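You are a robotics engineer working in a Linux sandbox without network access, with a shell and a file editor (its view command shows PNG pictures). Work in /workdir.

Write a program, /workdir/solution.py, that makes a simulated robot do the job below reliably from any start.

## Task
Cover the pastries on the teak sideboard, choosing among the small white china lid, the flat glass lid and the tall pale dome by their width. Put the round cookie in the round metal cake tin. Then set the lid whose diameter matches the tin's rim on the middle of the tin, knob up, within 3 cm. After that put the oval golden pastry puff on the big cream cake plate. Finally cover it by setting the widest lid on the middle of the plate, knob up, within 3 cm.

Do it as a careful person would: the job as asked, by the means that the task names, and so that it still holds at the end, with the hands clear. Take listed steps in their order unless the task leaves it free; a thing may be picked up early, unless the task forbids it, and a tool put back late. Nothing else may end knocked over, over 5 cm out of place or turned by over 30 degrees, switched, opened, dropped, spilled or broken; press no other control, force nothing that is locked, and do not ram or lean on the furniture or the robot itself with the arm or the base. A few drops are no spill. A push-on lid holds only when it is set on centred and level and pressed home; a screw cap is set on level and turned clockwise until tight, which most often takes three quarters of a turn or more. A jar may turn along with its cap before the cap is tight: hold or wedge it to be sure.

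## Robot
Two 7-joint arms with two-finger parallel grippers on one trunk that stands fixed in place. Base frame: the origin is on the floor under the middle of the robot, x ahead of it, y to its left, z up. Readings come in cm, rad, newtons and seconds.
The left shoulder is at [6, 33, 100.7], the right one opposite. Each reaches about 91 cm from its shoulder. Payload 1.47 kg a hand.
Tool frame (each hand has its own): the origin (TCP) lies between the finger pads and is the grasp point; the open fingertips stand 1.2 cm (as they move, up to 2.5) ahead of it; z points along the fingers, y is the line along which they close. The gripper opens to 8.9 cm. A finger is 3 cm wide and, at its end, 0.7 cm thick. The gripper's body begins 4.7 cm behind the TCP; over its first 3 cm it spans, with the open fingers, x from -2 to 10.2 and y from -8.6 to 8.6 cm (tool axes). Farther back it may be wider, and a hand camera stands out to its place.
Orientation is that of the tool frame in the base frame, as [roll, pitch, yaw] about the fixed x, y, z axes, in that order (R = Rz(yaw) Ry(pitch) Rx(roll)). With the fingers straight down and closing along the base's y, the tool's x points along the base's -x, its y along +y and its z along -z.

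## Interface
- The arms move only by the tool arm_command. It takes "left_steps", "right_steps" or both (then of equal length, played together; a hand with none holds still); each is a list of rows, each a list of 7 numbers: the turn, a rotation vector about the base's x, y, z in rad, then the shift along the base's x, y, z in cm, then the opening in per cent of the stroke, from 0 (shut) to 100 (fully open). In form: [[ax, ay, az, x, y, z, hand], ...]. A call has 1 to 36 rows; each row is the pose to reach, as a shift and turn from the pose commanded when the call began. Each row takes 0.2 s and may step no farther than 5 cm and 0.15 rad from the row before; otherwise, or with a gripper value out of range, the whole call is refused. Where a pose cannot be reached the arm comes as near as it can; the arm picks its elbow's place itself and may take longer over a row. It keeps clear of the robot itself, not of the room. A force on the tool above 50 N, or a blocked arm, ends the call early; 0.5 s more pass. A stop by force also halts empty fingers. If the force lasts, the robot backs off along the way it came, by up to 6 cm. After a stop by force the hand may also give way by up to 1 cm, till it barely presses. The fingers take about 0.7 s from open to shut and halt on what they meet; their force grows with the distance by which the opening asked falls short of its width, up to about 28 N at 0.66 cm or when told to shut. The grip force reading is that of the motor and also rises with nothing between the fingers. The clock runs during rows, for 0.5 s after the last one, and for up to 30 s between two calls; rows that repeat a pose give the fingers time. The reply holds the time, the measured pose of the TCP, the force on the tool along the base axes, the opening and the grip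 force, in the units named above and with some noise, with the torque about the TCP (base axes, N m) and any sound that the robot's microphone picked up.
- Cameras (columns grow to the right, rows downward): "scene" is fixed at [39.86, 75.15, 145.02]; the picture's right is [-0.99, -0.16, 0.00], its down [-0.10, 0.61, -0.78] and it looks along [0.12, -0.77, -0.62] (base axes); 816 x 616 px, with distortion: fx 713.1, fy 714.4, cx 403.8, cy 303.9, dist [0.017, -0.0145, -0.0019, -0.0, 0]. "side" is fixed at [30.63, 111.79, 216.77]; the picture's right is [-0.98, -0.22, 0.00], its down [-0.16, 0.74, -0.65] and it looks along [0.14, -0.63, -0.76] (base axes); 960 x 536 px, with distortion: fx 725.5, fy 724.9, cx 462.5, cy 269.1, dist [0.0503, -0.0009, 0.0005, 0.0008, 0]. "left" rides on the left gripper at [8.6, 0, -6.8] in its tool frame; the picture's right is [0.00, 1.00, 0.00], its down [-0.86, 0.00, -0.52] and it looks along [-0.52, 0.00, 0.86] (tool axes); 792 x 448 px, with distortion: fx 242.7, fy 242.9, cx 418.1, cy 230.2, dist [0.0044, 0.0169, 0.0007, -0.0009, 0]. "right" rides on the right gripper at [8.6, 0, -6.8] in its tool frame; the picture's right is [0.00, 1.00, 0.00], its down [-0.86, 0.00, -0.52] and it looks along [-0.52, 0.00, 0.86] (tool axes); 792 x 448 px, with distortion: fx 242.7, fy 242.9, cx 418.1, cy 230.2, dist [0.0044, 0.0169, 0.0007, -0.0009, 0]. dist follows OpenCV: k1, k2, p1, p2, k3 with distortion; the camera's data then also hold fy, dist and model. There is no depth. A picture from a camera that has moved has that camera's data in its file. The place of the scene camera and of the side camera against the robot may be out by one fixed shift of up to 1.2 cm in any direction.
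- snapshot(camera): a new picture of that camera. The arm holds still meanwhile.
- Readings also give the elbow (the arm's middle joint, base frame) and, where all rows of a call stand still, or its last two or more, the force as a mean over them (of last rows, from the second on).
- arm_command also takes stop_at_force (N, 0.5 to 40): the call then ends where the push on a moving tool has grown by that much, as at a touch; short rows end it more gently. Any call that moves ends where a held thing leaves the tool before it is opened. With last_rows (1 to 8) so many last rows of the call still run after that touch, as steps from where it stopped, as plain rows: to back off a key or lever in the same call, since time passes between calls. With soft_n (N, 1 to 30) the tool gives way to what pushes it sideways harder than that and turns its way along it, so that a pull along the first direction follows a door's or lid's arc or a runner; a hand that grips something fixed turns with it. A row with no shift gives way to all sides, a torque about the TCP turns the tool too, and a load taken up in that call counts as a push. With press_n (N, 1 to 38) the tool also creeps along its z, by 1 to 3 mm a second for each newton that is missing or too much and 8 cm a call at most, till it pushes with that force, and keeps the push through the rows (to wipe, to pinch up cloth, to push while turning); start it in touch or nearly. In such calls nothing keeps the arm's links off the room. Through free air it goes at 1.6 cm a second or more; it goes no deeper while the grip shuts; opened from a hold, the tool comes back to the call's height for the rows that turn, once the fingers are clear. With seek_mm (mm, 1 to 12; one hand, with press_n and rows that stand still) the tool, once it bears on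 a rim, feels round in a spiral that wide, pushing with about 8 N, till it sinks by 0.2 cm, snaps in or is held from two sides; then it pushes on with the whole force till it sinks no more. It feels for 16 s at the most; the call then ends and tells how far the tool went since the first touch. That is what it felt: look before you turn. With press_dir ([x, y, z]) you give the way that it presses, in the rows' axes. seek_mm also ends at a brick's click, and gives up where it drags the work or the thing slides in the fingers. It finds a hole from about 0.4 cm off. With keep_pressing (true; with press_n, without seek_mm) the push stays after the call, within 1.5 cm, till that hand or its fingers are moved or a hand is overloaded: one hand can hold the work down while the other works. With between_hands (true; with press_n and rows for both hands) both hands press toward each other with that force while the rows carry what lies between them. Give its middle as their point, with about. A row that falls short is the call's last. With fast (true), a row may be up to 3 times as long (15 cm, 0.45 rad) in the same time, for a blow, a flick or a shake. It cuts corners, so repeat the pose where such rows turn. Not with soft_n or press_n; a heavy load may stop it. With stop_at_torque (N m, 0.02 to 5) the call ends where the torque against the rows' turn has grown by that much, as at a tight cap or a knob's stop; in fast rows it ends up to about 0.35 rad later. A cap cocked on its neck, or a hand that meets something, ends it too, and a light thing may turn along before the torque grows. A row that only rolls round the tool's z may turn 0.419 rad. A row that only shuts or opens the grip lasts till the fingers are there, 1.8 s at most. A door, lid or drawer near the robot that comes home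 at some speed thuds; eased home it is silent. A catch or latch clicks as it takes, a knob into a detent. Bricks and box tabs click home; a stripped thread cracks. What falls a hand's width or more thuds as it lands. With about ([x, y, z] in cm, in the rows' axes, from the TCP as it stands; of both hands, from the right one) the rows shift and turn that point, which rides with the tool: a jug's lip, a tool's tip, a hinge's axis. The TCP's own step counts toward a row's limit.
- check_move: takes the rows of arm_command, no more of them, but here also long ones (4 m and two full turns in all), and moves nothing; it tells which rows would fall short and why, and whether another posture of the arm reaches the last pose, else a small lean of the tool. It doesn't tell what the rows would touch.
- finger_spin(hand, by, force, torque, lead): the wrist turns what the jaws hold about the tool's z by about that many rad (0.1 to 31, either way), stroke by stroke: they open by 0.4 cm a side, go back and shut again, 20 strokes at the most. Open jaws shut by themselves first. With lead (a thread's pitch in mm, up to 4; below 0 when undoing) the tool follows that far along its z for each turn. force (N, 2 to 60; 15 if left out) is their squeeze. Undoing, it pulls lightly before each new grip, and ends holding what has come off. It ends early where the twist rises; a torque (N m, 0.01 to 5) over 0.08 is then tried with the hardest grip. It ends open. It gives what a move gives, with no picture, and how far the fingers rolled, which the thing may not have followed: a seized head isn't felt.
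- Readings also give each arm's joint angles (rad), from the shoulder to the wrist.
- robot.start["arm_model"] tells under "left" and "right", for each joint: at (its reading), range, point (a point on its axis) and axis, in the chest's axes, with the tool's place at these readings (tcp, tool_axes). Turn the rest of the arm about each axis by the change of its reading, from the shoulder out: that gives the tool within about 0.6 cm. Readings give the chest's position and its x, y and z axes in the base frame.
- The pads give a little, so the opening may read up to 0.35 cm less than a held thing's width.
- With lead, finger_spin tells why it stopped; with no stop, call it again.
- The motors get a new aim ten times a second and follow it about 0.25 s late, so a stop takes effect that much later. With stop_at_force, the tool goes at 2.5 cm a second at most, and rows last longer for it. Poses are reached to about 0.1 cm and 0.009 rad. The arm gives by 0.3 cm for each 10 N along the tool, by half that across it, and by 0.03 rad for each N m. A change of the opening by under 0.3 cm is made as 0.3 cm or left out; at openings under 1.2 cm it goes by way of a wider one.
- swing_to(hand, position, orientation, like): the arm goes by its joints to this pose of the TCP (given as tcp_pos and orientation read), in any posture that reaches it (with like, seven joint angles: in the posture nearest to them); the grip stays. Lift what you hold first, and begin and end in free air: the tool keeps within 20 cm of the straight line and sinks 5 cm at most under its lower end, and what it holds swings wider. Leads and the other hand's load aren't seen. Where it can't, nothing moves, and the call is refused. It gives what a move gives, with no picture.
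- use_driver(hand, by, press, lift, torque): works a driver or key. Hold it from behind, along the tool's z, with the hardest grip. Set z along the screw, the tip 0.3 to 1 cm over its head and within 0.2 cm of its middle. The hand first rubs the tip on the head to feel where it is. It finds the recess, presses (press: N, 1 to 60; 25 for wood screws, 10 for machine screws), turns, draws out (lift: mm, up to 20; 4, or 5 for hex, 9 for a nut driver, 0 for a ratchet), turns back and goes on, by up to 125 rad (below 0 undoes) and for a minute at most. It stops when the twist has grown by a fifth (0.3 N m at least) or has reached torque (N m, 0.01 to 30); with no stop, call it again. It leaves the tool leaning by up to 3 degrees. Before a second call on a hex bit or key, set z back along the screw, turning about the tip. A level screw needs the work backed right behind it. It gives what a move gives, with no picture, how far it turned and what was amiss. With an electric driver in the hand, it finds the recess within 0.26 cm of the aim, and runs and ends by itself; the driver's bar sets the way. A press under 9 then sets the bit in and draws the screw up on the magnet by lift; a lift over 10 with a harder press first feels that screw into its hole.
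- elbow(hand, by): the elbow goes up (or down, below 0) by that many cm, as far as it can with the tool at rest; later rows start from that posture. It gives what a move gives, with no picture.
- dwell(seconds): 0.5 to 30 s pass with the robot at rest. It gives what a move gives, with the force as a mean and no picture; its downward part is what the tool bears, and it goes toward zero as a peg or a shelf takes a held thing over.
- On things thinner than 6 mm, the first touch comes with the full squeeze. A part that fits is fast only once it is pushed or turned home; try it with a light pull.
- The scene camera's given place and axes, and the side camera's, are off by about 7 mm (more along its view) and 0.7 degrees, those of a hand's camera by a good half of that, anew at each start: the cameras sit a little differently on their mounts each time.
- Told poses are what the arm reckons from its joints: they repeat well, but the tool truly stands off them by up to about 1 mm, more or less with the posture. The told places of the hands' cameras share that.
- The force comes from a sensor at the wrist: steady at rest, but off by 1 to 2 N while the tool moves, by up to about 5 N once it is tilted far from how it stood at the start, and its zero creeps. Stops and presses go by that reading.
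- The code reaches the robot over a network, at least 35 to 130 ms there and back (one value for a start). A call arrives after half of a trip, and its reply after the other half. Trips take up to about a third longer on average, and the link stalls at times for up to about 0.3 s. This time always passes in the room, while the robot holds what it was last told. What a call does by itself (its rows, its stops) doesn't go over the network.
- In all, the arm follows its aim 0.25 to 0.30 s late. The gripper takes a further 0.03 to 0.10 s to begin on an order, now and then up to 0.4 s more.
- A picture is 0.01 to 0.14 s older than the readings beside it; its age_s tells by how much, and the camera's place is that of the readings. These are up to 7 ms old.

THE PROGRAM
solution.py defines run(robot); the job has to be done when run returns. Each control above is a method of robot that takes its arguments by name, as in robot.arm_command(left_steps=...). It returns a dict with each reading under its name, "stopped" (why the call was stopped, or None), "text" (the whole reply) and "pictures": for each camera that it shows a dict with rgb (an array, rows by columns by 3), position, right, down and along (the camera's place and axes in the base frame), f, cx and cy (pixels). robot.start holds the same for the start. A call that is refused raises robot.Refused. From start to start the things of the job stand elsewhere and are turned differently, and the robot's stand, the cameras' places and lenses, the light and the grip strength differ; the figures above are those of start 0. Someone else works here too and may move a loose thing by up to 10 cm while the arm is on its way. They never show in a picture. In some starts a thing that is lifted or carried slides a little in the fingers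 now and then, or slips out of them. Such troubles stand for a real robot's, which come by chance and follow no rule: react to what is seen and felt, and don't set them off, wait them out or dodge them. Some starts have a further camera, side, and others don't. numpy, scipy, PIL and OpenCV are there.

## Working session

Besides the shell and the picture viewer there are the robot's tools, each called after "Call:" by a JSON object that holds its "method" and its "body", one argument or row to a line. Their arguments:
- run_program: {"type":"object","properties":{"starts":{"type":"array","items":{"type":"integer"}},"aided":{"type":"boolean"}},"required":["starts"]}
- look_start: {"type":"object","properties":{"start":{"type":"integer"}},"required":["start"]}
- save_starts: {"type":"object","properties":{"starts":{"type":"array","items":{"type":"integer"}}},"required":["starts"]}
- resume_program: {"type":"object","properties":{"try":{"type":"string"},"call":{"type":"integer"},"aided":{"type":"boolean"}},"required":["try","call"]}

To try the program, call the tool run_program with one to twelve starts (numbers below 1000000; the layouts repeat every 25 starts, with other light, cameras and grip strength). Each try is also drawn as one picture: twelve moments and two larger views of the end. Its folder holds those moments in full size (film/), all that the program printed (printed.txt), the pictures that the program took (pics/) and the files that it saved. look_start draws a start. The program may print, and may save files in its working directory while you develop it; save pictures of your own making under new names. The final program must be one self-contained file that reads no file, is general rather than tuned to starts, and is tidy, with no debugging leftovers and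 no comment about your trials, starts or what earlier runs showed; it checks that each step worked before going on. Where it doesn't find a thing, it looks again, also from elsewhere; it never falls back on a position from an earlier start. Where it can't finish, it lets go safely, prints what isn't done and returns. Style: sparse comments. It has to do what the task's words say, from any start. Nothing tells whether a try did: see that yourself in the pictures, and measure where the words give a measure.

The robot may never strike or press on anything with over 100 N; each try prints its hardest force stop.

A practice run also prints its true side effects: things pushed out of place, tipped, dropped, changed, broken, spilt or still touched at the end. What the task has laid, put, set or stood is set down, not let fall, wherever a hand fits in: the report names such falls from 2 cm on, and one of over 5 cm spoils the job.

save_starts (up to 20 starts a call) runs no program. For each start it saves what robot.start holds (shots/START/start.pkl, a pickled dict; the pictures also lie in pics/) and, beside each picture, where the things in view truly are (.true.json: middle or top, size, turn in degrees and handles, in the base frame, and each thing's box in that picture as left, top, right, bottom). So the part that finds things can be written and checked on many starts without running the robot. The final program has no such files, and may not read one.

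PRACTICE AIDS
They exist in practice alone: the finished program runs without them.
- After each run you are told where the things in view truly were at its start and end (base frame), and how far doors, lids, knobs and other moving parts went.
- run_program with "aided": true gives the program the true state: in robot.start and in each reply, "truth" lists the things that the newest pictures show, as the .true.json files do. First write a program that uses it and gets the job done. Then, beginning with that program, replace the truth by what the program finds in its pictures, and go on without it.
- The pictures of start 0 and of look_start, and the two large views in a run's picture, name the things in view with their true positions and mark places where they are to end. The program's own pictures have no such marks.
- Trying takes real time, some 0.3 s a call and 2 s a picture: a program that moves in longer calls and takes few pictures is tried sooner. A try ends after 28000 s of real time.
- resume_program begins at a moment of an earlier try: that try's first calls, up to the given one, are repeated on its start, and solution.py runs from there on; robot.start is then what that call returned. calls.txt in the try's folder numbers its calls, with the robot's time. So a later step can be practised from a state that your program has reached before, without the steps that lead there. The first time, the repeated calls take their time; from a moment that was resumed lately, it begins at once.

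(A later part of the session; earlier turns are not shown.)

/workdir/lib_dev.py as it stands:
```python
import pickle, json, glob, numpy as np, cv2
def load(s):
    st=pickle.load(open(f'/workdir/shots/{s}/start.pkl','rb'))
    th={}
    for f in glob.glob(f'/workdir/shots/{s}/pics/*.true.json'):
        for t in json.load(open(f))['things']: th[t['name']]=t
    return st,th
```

```bash
cd /workdir; python3 -c "
from lib_dev import *
import os
for s in [20,21,22,23,24,35,60,44]:
    st,th=load(s)
    print(s,list(st['pictures']),st['left_tcp_pos'],st['right_tcp_pos'],st['left_orientation'],st['right_orientation'],st['chest position'],st['pictures']['scene']['position'])
    for n in sorted(th):
        t=th[n]; print('   ',n,t['centre'],t.get('size'),t.get('yaw'),t.get('foot_top_z'))
S=sorted(int(s) for s in os.listdir('shots'))
os.makedirs('v',exist_ok=True)
for cam in ['scene','left','right','side']:
  for k in range(0,len(S),12):
    ims=[]
    for s in S[k:k+12]:
        st,th=load(s)
        if cam in st['pictures']:
            im=st['pictures'][cam]['rgb'][:,:,::-1]
            h,w=im.shape[:2]; sc=min(500/w,400/h)
            im=cv2.resize(im,None,fx=sc,fy=sc,interpolation=cv2.INTER_AREA)
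        else: im=np.zeros((10,10,3),np.uint8)
        c=np.zeros((400,500,3),np.uint8); c[:im.shape[0],:im.shape[1]]=im[:400,:500]
        cv2.putText(c,str(s),(5,25),0,0.9,(0,255,0),2); ims.append(c)
    while len(ims)<12: ims.append(np.zeros((400,500,3),np.uint8))
    cv2.imwrite(f'v/m_{cam}_{k}.jpg',np.vstack([np.hstack(ims[i:i+4]) for i in range(0,12,4)]))
for s in S:
    st,th=load(s); print(s,[(c,p['rgb'].shape,p['f']) for c,p in st['pictures'].items()], st['left_orientation'],st['right_orientation'])
"
```

```text
20 ['scene', 'right', 'left', 'side'] [37.11, 12.56, 114.43] [42.19, -19.03, 108.74] [3.141, -0.002, -3.14] [3.14, 0.0, -3.142] [-0.02, 0.01, 100.7] [ 66.19  46.97 169.48]
    big black oven door [43.0, -62.4, 103.1] None None None
    cake dome [67.7, -24.0, 89.5] [19.8, 20.8, 13.1] -90.0 [83.0, 96.1]
    cake plate [58.0, 20.0, 83.9] [25.9, 25.9, 1.8] -90.0 [83.0, 84.8]
    cashew cookie [51.8, -18.4, 83.4] [4.8, 4.8, 0.9] -115.0 [83.0, 83.9]
    china mug lid [47.0, 37.0, 84.5] [8.1, 8.1, 3.0] -90.0 [83.0, 86.0]
    curry puff [46.9, -28.5, 84.3] [6.8, 3.8, 2.5] -136.0 [83.0, 85.5]
    drinking glass [56.0, 45.0, 88.8] [6.5, 6.5, 11.5] -90.0 [83.0, 94.5]
    glass pot lid [74.0, -4.0, 85.2] [17.8, 17.8, 4.4] -90.0 [83.0, 87.4]
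    round cake tin [54.0, -5.0, 86.0] [17.1, 18.0, 6.0] -90.0 [83.0, 89.0]
21 ['scene', 'right', 'left', 'side'] [38.3, 8.07, 112.69] [39.16, -24.71, 108.44] [3.141, 0.0, 3.142] [-3.142, 0.0, 3.142] [-0.01, -0.0, 100.71] [ 25.43  66.24 141.97]
    big black oven door [43.0, -62.4, 103.1] None None None
    cake dome [67.7, -24.0, 89.5] [19.8, 20.8, 13.1] -90.0 [83.0, 96.1]
    cake plate [58.0, 20.0, 83.9] [25.9, 25.9, 1.8] -90.0 [83.0, 84.8]
    cashew cookie [52.6, -20.1, 83.4] [4.8, 4.8, 0.9] -178.0 [83.0, 83.9]
    china mug lid [47.0, 37.0, 84.5] [8.1, 8.1, 3.0] -90.0 [83.0, 86.0]
    curry puff [51.7, -30.4, 84.3] [6.8, 3.8, 2.5] 166.0 [83.0, 85.5]
    glass pot lid [74.0, -4.0, 85.2] [17.8, 17.8, 4.4] -90.0 [83.0, 87.4]
    pink towel [51.4, -66.0, 117.3] None None None
    round cake tin [54.0, -5.0, 86.0] [17.1, 18.0, 6.0] -90.0 [83.0, 89.0]
22 ['scene', 'right', 'left', 'side'] [37.25, 11.99, 115.23] [35.2, -17.0, 110.49] [-3.14, 0.0, -3.142] [3.141, 0.0, -3.138] [0.01, -0.0, 100.71] [ 63.41  70.99 155.27]
    big black oven door [48.0, -57.4, 103.1] None None None
    cake dome [72.7, -19.0, 89.5] [19.8, 20.8, 13.1] -90.0 [83.0, 96.1]
    cake plate [63.0, 25.0, 83.9] [25.9, 25.9, 1.8] -90.0 [83.0, 84.8]
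    cashew cookie [50.1, -14.8, 83.4] [4.8, 4.8, 0.9] 79.0 [83.0, 83.9]
    curry puff [57.9, -25.0, 84.3] [6.8, 3.8, 2.5] -101.0 [83.0, 85.5]
    glass pot lid [79.0, 1.0, 85.2] [17.8, 17.8, 4.4] -90.0 [83.0, 87.4]
    round cake tin [59.0, 0.0, 86.0] [17.1, 18.0, 6.0] -90.0 [83.0, 89.0]
23 ['scene', 'right', 'left', 'side'] [35.16, 17.28, 113.55] [42.2, -19.07, 108.4] [3.14, -0.002, -3.14] [-3.141, 0.0, 3.141] [-0.01, 0.01, 100.7] [ 80.12  85.17 192.77]
    big black oven door [48.0, -52.4, 103.1] None None None
    cake dome [72.7, -14.0, 89.5] [19.8, 20.8, 13.1] -90.0 [83.0, 96.1]
    cake plate [63.0, 30.0, 83.9] [25.9, 25.9, 1.8] -90.0 [83.0, 84.8]
    cashew cookie [49.4, -11.3, 83.4] [4.8, 4.8, 0.9] 24.0 [83.0, 83.9]
    curry puff [58.4, -18.5, 84.3] [6.8, 3.8, 2.5] 75.0 [83.0, 85.5]
    glass pot lid [79.0, 6.0, 85.2] [17.8, 17.8, 4.4] -90.0 [83.0, 87.4]
    pink towel [56.4, -56.0, 117.3] None None None
    round cake tin [59.0, 5.0, 86.0] [17.1, 18.0, 6.0] -90.0 [83.0, 89.0]
24 ['scene', 'right', 'left', 'side'] [42.9, 17.37, 107.1] [36.94, -13.02, 114.59] [-3.141, 0.0, 3.141] [3.142, 0.0, -3.141] [-0.02, -0.01, 100.7] [ 75.66  82.45 189.84]
    cake dome [72.7, -19.0, 89.5] [19.8, 20.8, 13.1] -90.0 [83.0, 96.1]
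    cake plate [63.0, 25.0, 83.9] [25.9, 25.9, 1.8] -90.0 [83.0, 84.8]
    cashew cookie [56.3, -13.7, 83.4] [4.8, 4.8, 0.9] -76.0 [83.0, 83.9]
    china mug lid [52.0, 42.0, 84.5] [8.1, 8.1, 3.0] -90.0 [83.0, 86.0]
    curry puff [53.6, -22.4, 84.3] [6.8, 3.8, 2.5] -38.0 [83.0, 85.5]
    drinking glass [75.0, 42.0, 88.8] [6.5, 6.5, 11.5] -90.0 [83.0, 94.5]
    glass pot lid [79.0, 1.0, 85.2] [17.8, 17.8, 4.4] -90.0 [83.0, 87.4]
    round cake tin [59.0, 0.0, 86.0] [17.1, 18.0, 6.0] -90.0 [83.0, 89.0]
35 ['scene', 'right', 'left', 'side'] [31.56, -5.67, 117.66] [38.82, -50.26, 116.91] [-3.141, 0.0, 3.142] [-3.14, 0.0, -3.14] [0.0, -0.0, 100.7] [ 74.17  26.05 156.44]
    back blind slat [72.1, -51.0, 145.5] None None None
    cake dome [41.6, -61.3, 89.5] [19.8, 20.8, 13.1] -135.0 [83.0, 96.1]
    cake plate [65.8, -23.3, 83.9] [25.9, 25.9, 1.8] -135.0 [83.0, 84.8]
    cashew cookie [28.6, -43.6, 83.4] [4.8, 4.8, 0.9] 121.0 [83.0, 83.9]
    curry puff [22.4, -50.3, 84.3] [6.8, 3.8, 2.5] 108.0 [83.0, 85.5]
    glass pot lid [60.1, -51.6, 85.2] [17.8, 17.8, 4.4] -135.0 [83.0, 87.4]
    round cake tin [45.3, -38.2, 86.0] [17.1, 18.0, 6.0] -135.0 [83.0, 89.0]
60 ['scene', 'right', 'left', 'side'] [31.75, -4.46, 117.71] [41.13, -49.84, 112.52] [3.141, -0.002, -3.14] [-3.142, 0.0, 3.142] [0.01, -0.01, 100.72] [ 65.88  37.67 145.47]
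    back blind slat [45.0, -78.0, 145.5] None None None
    cake dome [41.6, -61.3, 89.5] [19.8, 20.8, 13.1] -135.0 [83.0, 96.1]
    cake plate [65.8, -23.3, 83.9] [25.9, 25.9, 1.8] -135.0 [83.0, 84.8]
    cashew cookie [28.6, -43.6, 83.4] [4.8, 4.8, 0.9] 121.0 [83.0, 83.9]
    curry puff [22.4, -50.3, 84.3] [6.8, 3.8, 2.5] 108.0 [83.0, 85.5]
    glass pot lid [60.1, -51.6, 85.2] [17.8, 17.8, 4.4] -135.0 [83.0, 87.4]
    round cake tin [45.3, -38.2, 86.0] [17.1, 18.0, 6.0] -135.0 [83.0, 89.0]
44 ['scene', 'right', 'left', 'side'] [41.51, 20.46, 108.2] [35.45, -16.6, 112.6] [-3.141, 0.0, -3.141] [3.142, 0.0, 3.141] [-0.02, 0.01, 100.7] [ 25.28  66.31 196.44]
    cake dome [82.7, -19.0, 89.5] [19.8, 20.8, 13.1] -90.0 [83.0, 96.1]
    cake plate [73.0, 25.0, 83.9] [25.9, 25.9, 1.8] -90.0 [83.0, 84.8]
    cashew cookie [65.7, -14.2, 83.4] [4.8, 4.8, 0.9] 70.0 [83.0, 83.9]
    china mug lid [62.0, 42.0, 84.5] [8.1, 8.1, 3.0] -90.0 [83.0, 86.0]
    curry puff [64.0, -25.0, 84.3] [6.8, 3.8, 2.5] -90.0 [83.0, 85.5]
    glass pot lid [89.0, 1.0, 85.2] [17.8, 17.8, 4.4] -90.0 [83.0, 87.4]
    round cake tin [69.0, 0.0, 86.0] [17.1, 18.0, 6.0] -90.0 [83.0, 89.0]
0 [('scene', (616, 816, 3), 713.1), ('right', (448, 792, 3), 242.7), ('left', (448, 792, 3), 242.7), ('side', (536, 960, 3), 725.5)] [3.142, 0.0, -3.142] [-3.142, 0.0, -3.141]
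1 [('scene', (616, 816, 3), 691.7), ('right', (448, 792, 3), 242.7), ('left', (448, 792, 3), 242.7), ('side', (536, 960, 3), 725.5)] [3.142, 0.0, -3.141] [3.142, 0.0, 3.142]
2 [('scene', (616, 816, 3), 706.8), ('right', (448, 792, 3), 242.7), ('left', (448, 792, 3), 242.7), ('side', (536, 960, 3), 725.5)] [3.142, 0.0, -3.142] [3.142, 0.0, 3.141]
3 [('scene', (616, 816, 3), 722.4), ('right', (448, 792, 3), 242.7), ('left', (448, 792, 3), 242.7), ('side', (536, 960, 3), 725.5)] [3.141, 0.0, -3.141] [3.142, 0.0, -3.14]
4 [('scene', (616, 816, 3), 825.9), ('right', (448, 792, 3), 242.7), ('left', (448, 792, 3), 242.7), ('side', (536, 960, 3), 725.5)] [-3.14, 0.002, 3.141] [3.142, 0.002, 3.14]
5 [('scene', (616, 816, 3), 671.8), ('right', (448, 792, 3), 242.7), ('left', (448, 792, 3), 242.7), ('side', (536, 960, 3), 725.5)] [3.141, 0.0, 3.14] [3.142, 0.0, 3.141]
6 [('scene', (616, 816, 3), 825.9), ('right', (448, 792, 3), 242.7), ('left', (448, 792, 3), 242.7), ('side', (536, 960, 3), 559.7)] [-3.142, 0.0, 3.141] [3.142, 0.0, 3.142]
7 [('scene', (616, 816, 3), 713.5), ('right', (448, 792, 3), 242.7), ('left', (448, 792, 3), 242.7), ('side', (536, 960, 3), 725.5)] [-3.142, 0.0, -3.141] [3.136, 0.002, -3.138]
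8 [('scene', (616, 816, 3), 825.9), ('right', (448, 792, 3), 242.7), ('left', (448, 792, 3), 242.7), ('side', (536, 960, 3), 725.5)] [-3.142, 0.0, 3.142] [-3.14, 0.0, 3.14]
9 [('scene', (616, 816, 3), 825.9), ('right', (448, 792, 3), 242.7), ('left', (448, 792, 3), 242.7), ('side', (536, 960, 3), 725.5)] [-3.142, 0.0, -3.141] [-3.14, 0.0, 3.14]
10 [('scene', (616, 816, 3), 821.7), ('right', (448, 792, 3), 242.7), ('left', (448, 792, 3), 242.7), ('side', (536, 960, 3), 725.5)] [-3.142, 0.0, -3.142] [-3.142, 0.0, -3.142]
11 [('scene', (616, 816, 3), 681.6), ('right', (448, 792, 3), 242.7), ('left', (448, 792, 3), 242.7), ('side', (536, 960, 3), 725.5)] [-3.142, 0.0, 3.14] [-3.138, 0.0, -3.138]
12 [('scene', (616, 816, 3), 665.0), ('right', (448, 792, 3), 242.7), ('left', (448, 792, 3), 242.7), ('side', (536, 960, 3), 725.5)] [3.14, -0.002, 3.14] [3.14, -0.002, -3.142]
13 [('scene', (616, 816, 3), 707.7), ('right', (448, 792, 3), 242.7), ('left', (448, 792, 3), 242.7), ('side', (536, 960, 3), 725.5)] [3.141, 0.0, 3.142] [3.141, 0.002, -3.14]
14 [('scene', (616, 816, 3), 688.8), ('right', (448, 792, 3), 242.7), ('left', (448, 792, 3), 242.7), ('side', (536, 960, 3), 725.5)] [3.141, 0.0, 3.14] [3.142, 0.0, 3.14]
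15 [('scene', (616, 816, 3), 704.2), ('right', (448, 792, 3), 242.7), ('left', (448, 792, 3), 242.7), ('side', (536, 960, 3), 725.5)] [3.141, 0.0, 3.141] [-3.138, 0.003, -3.135]
16 [('scene', (616, 816, 3), 825.9), ('right', (448, 792, 3), 242.7), ('left', (448, 792, 3), 242.7), ('side', (536, 960, 3), 567.2)] [-3.14, -0.002, -3.141] [3.14, 0.0, 3.138]
17 [('scene', (616, 816, 3), 825.9), ('right', (448, 792, 3), 242.7), ('left', (448, 792, 3), 242.7), ('side', (536, 960, 3), 725.5)] [-3.142, 0.0, 3.141] [-3.14, 0.0, 3.142]
18 [('scene', (616, 816, 3), 659.2), ('right', (448, 792, 3), 242.7), ('left', (448, 792, 3), 242.7), ('side', (536, 960, 3), 725.5)] [3.141, 0.0, 3.14] [-3.142, 0.0, 3.141]
19 [('scene', (616, 816, 3), 681.8), ('right', (448, 792, 3), 242.7), ('left', (448, 792, 3), 242.7), ('side', (536, 960, 3), 725.5)] [-3.142, 0.002, 3.142] [3.14, -0.002, 3.14]
20 [('scene', (616, 816, 3), 740.9), ('right', (448, 792, 3), 242.7), ('left', (448, 792, 3), 242.7), ('side', (536, 960, 3), 725.5)] [3.141, -0.002, -3.14] [3.14, 0.0, -3.142]
21 [('scene', (616, 816, 3), 717.1), ('right', (448, 792, 3), 242.7), ('left', (448, 792, 3), 242.7), ('side', (536, 960, 3), 725.5)] [3.141, 0.0, 3.142] [-3.142, 0.0, 3.142]
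22 [('scene', (616, 816, 3), 710.9), ('right', (448, 792, 3), 242.7), ('left', (448, 792, 3), 242.7), ('side', (536, 960, 3), 725.5)] [-3.14, 0.0, -3.142] [3.141, 0.0, -3.138]
23 [('scene', (616, 816, 3), 825.9), ('right', (448, 792, 3), 242.7), ('left', (448, 792, 3), 242.7), ('side', (536, 960, 3), 725.5)] [3.14, -0.002, -3.14] [-3.141, 0.0, 3.141]
24 [('scene', (616, 816, 3), 825.9), ('right', (448, 792, 3), 242.7), ('left', (448, 792, 3), 242.7), ('side', (536, 960, 3), 591.1)] [-3.141, 0.0, 3.141] [3.142, 0.0, -3.141]
35 [('scene', (616, 816, 3), 652.0), ('right', (448, 792, 3), 242.7), ('left', (448, 792, 3), 242.7), ('side', (536, 960, 3), 725.5)] [-3.141, 0.0, 3.142] [-3.14, 0.0, -3.14]
44 [('scene', (616, 816, 3), 825.9), ('right', (448, 792, 3), 242.7), ('left', (448, 792, 3), 242.7), ('side', (536, 960, 3), 571.7)] [-3.141, 0.0, -3.141] [3.142, 0.0, 3.141]
60 [('scene', (616, 816, 3), 744.5), ('right', (448, 792, 3), 242.7), ('left', (448, 792, 3), 242.7), ('side', (536, 960, 3), 725.5)] [3.141, -0.002, -3.14] [-3.142, 0.0, 3.142]
```

View /workdir/v/m_scene_0.jpg

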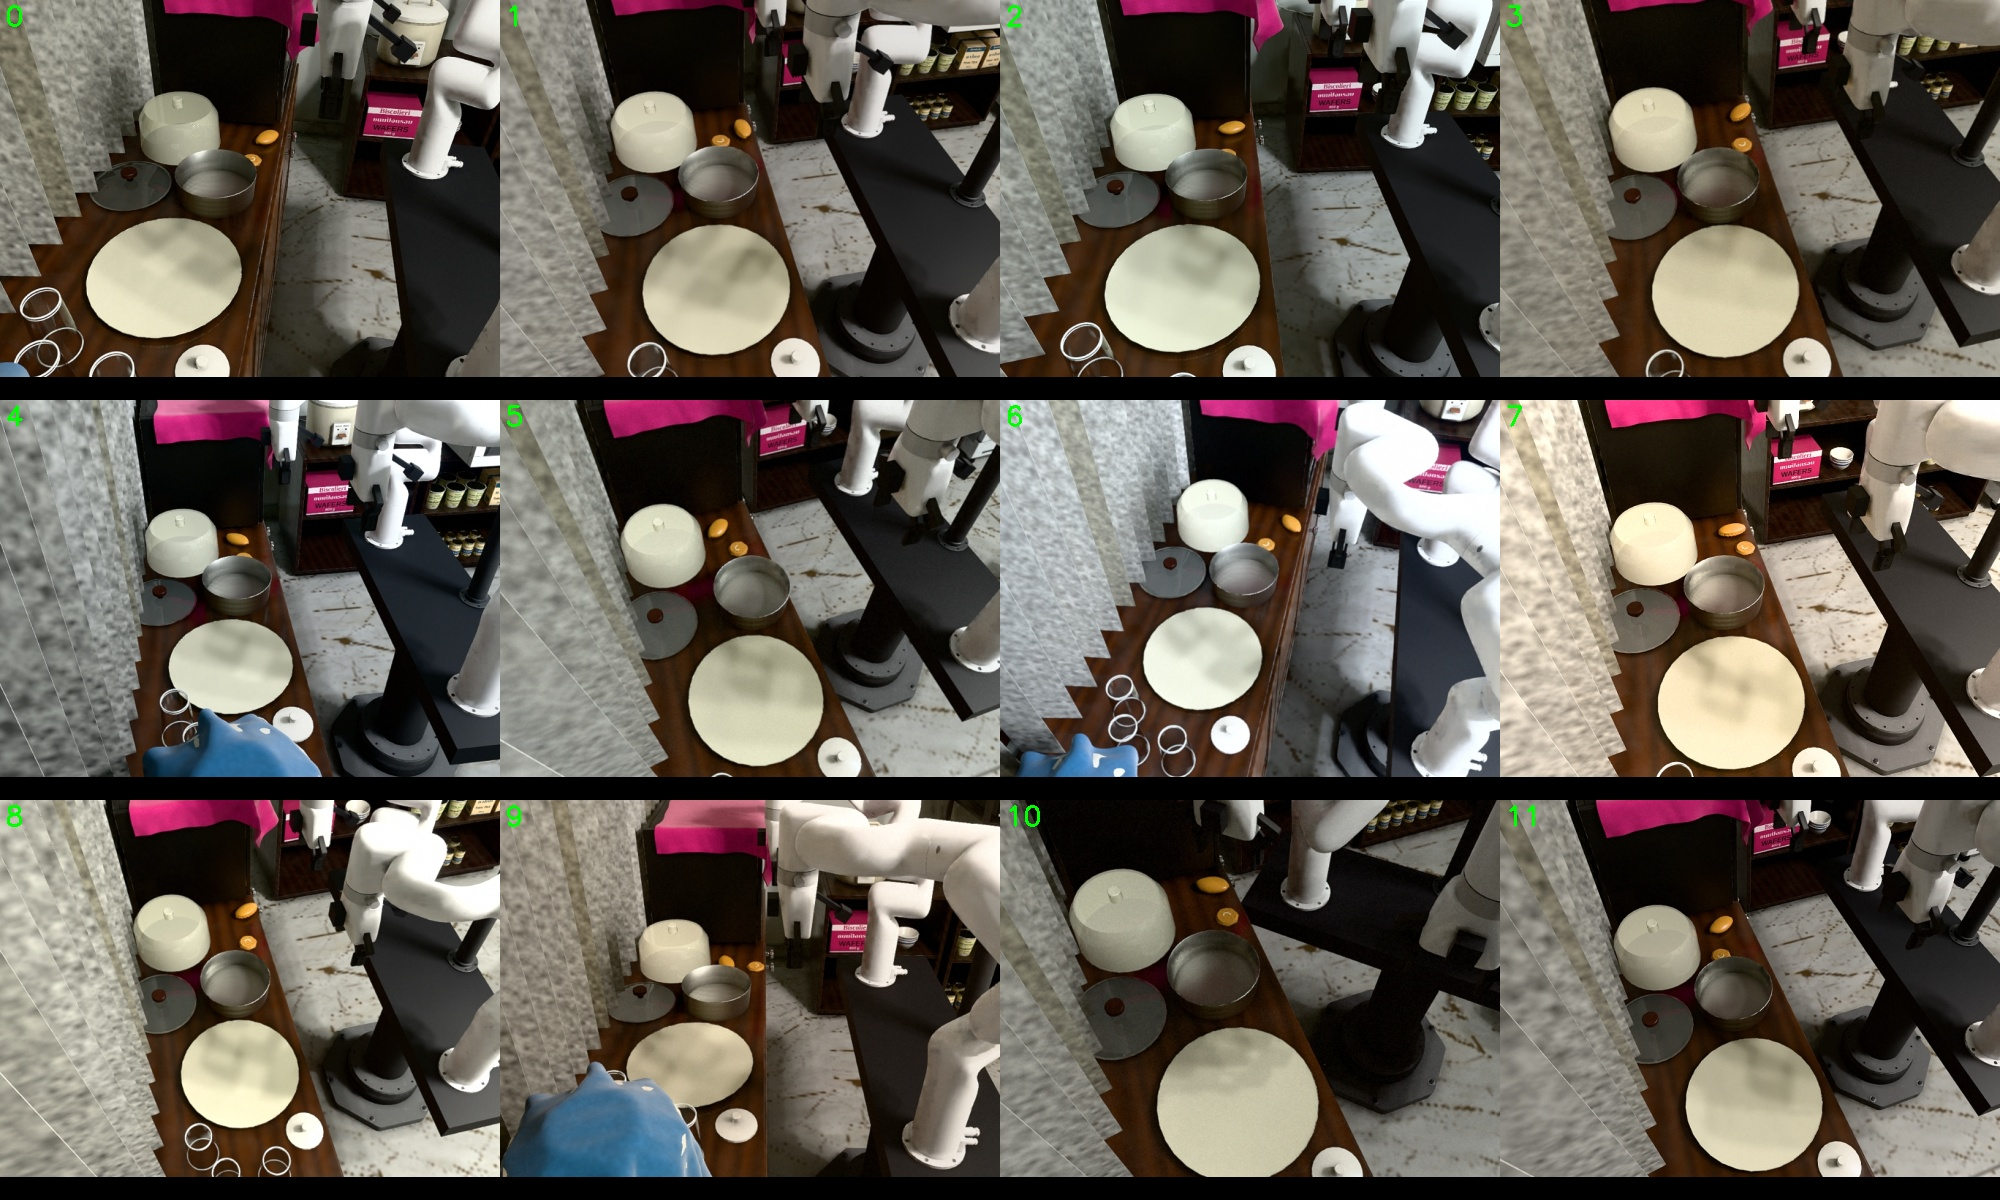

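View /workdir/v/m_scene_12.jpg

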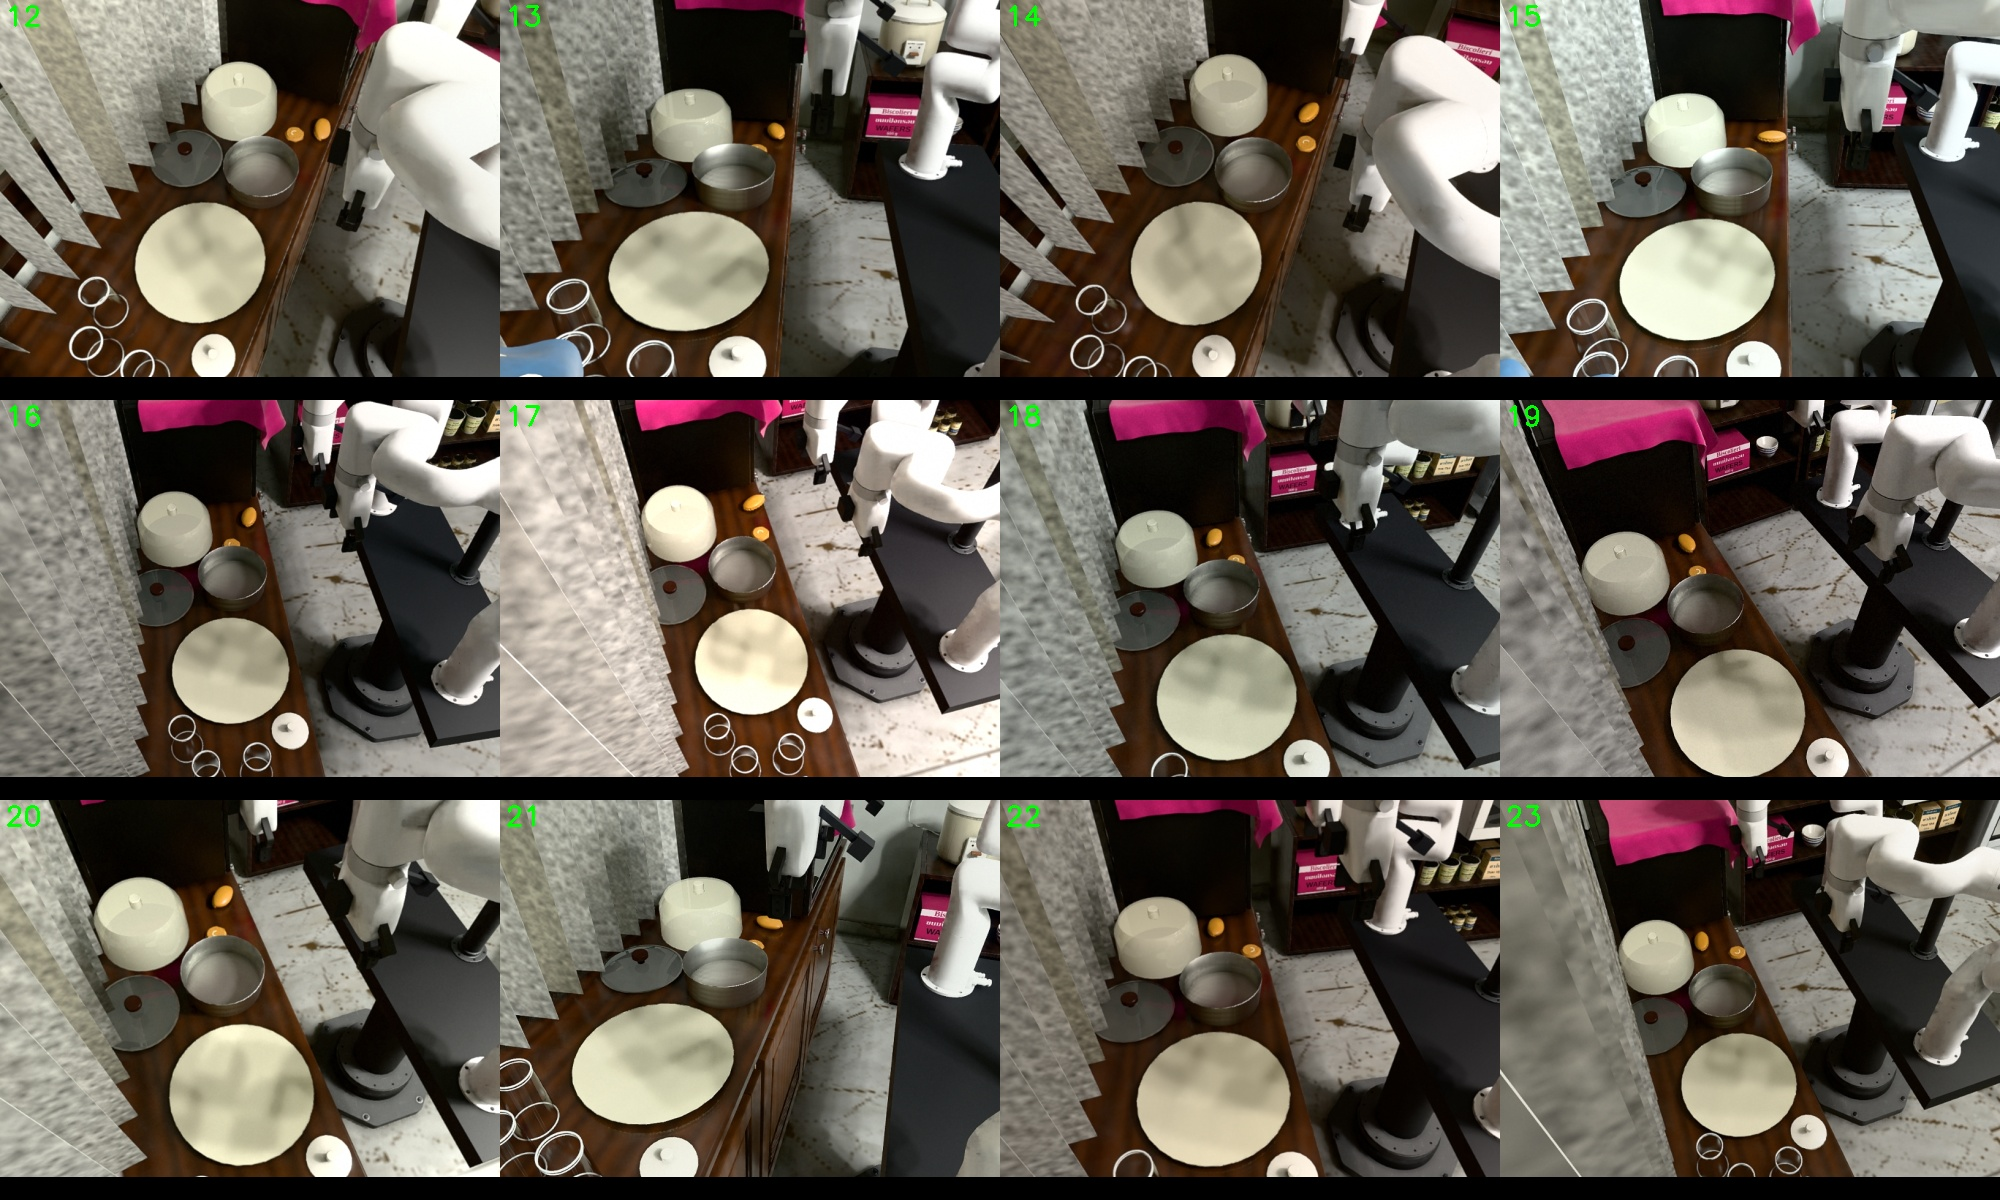

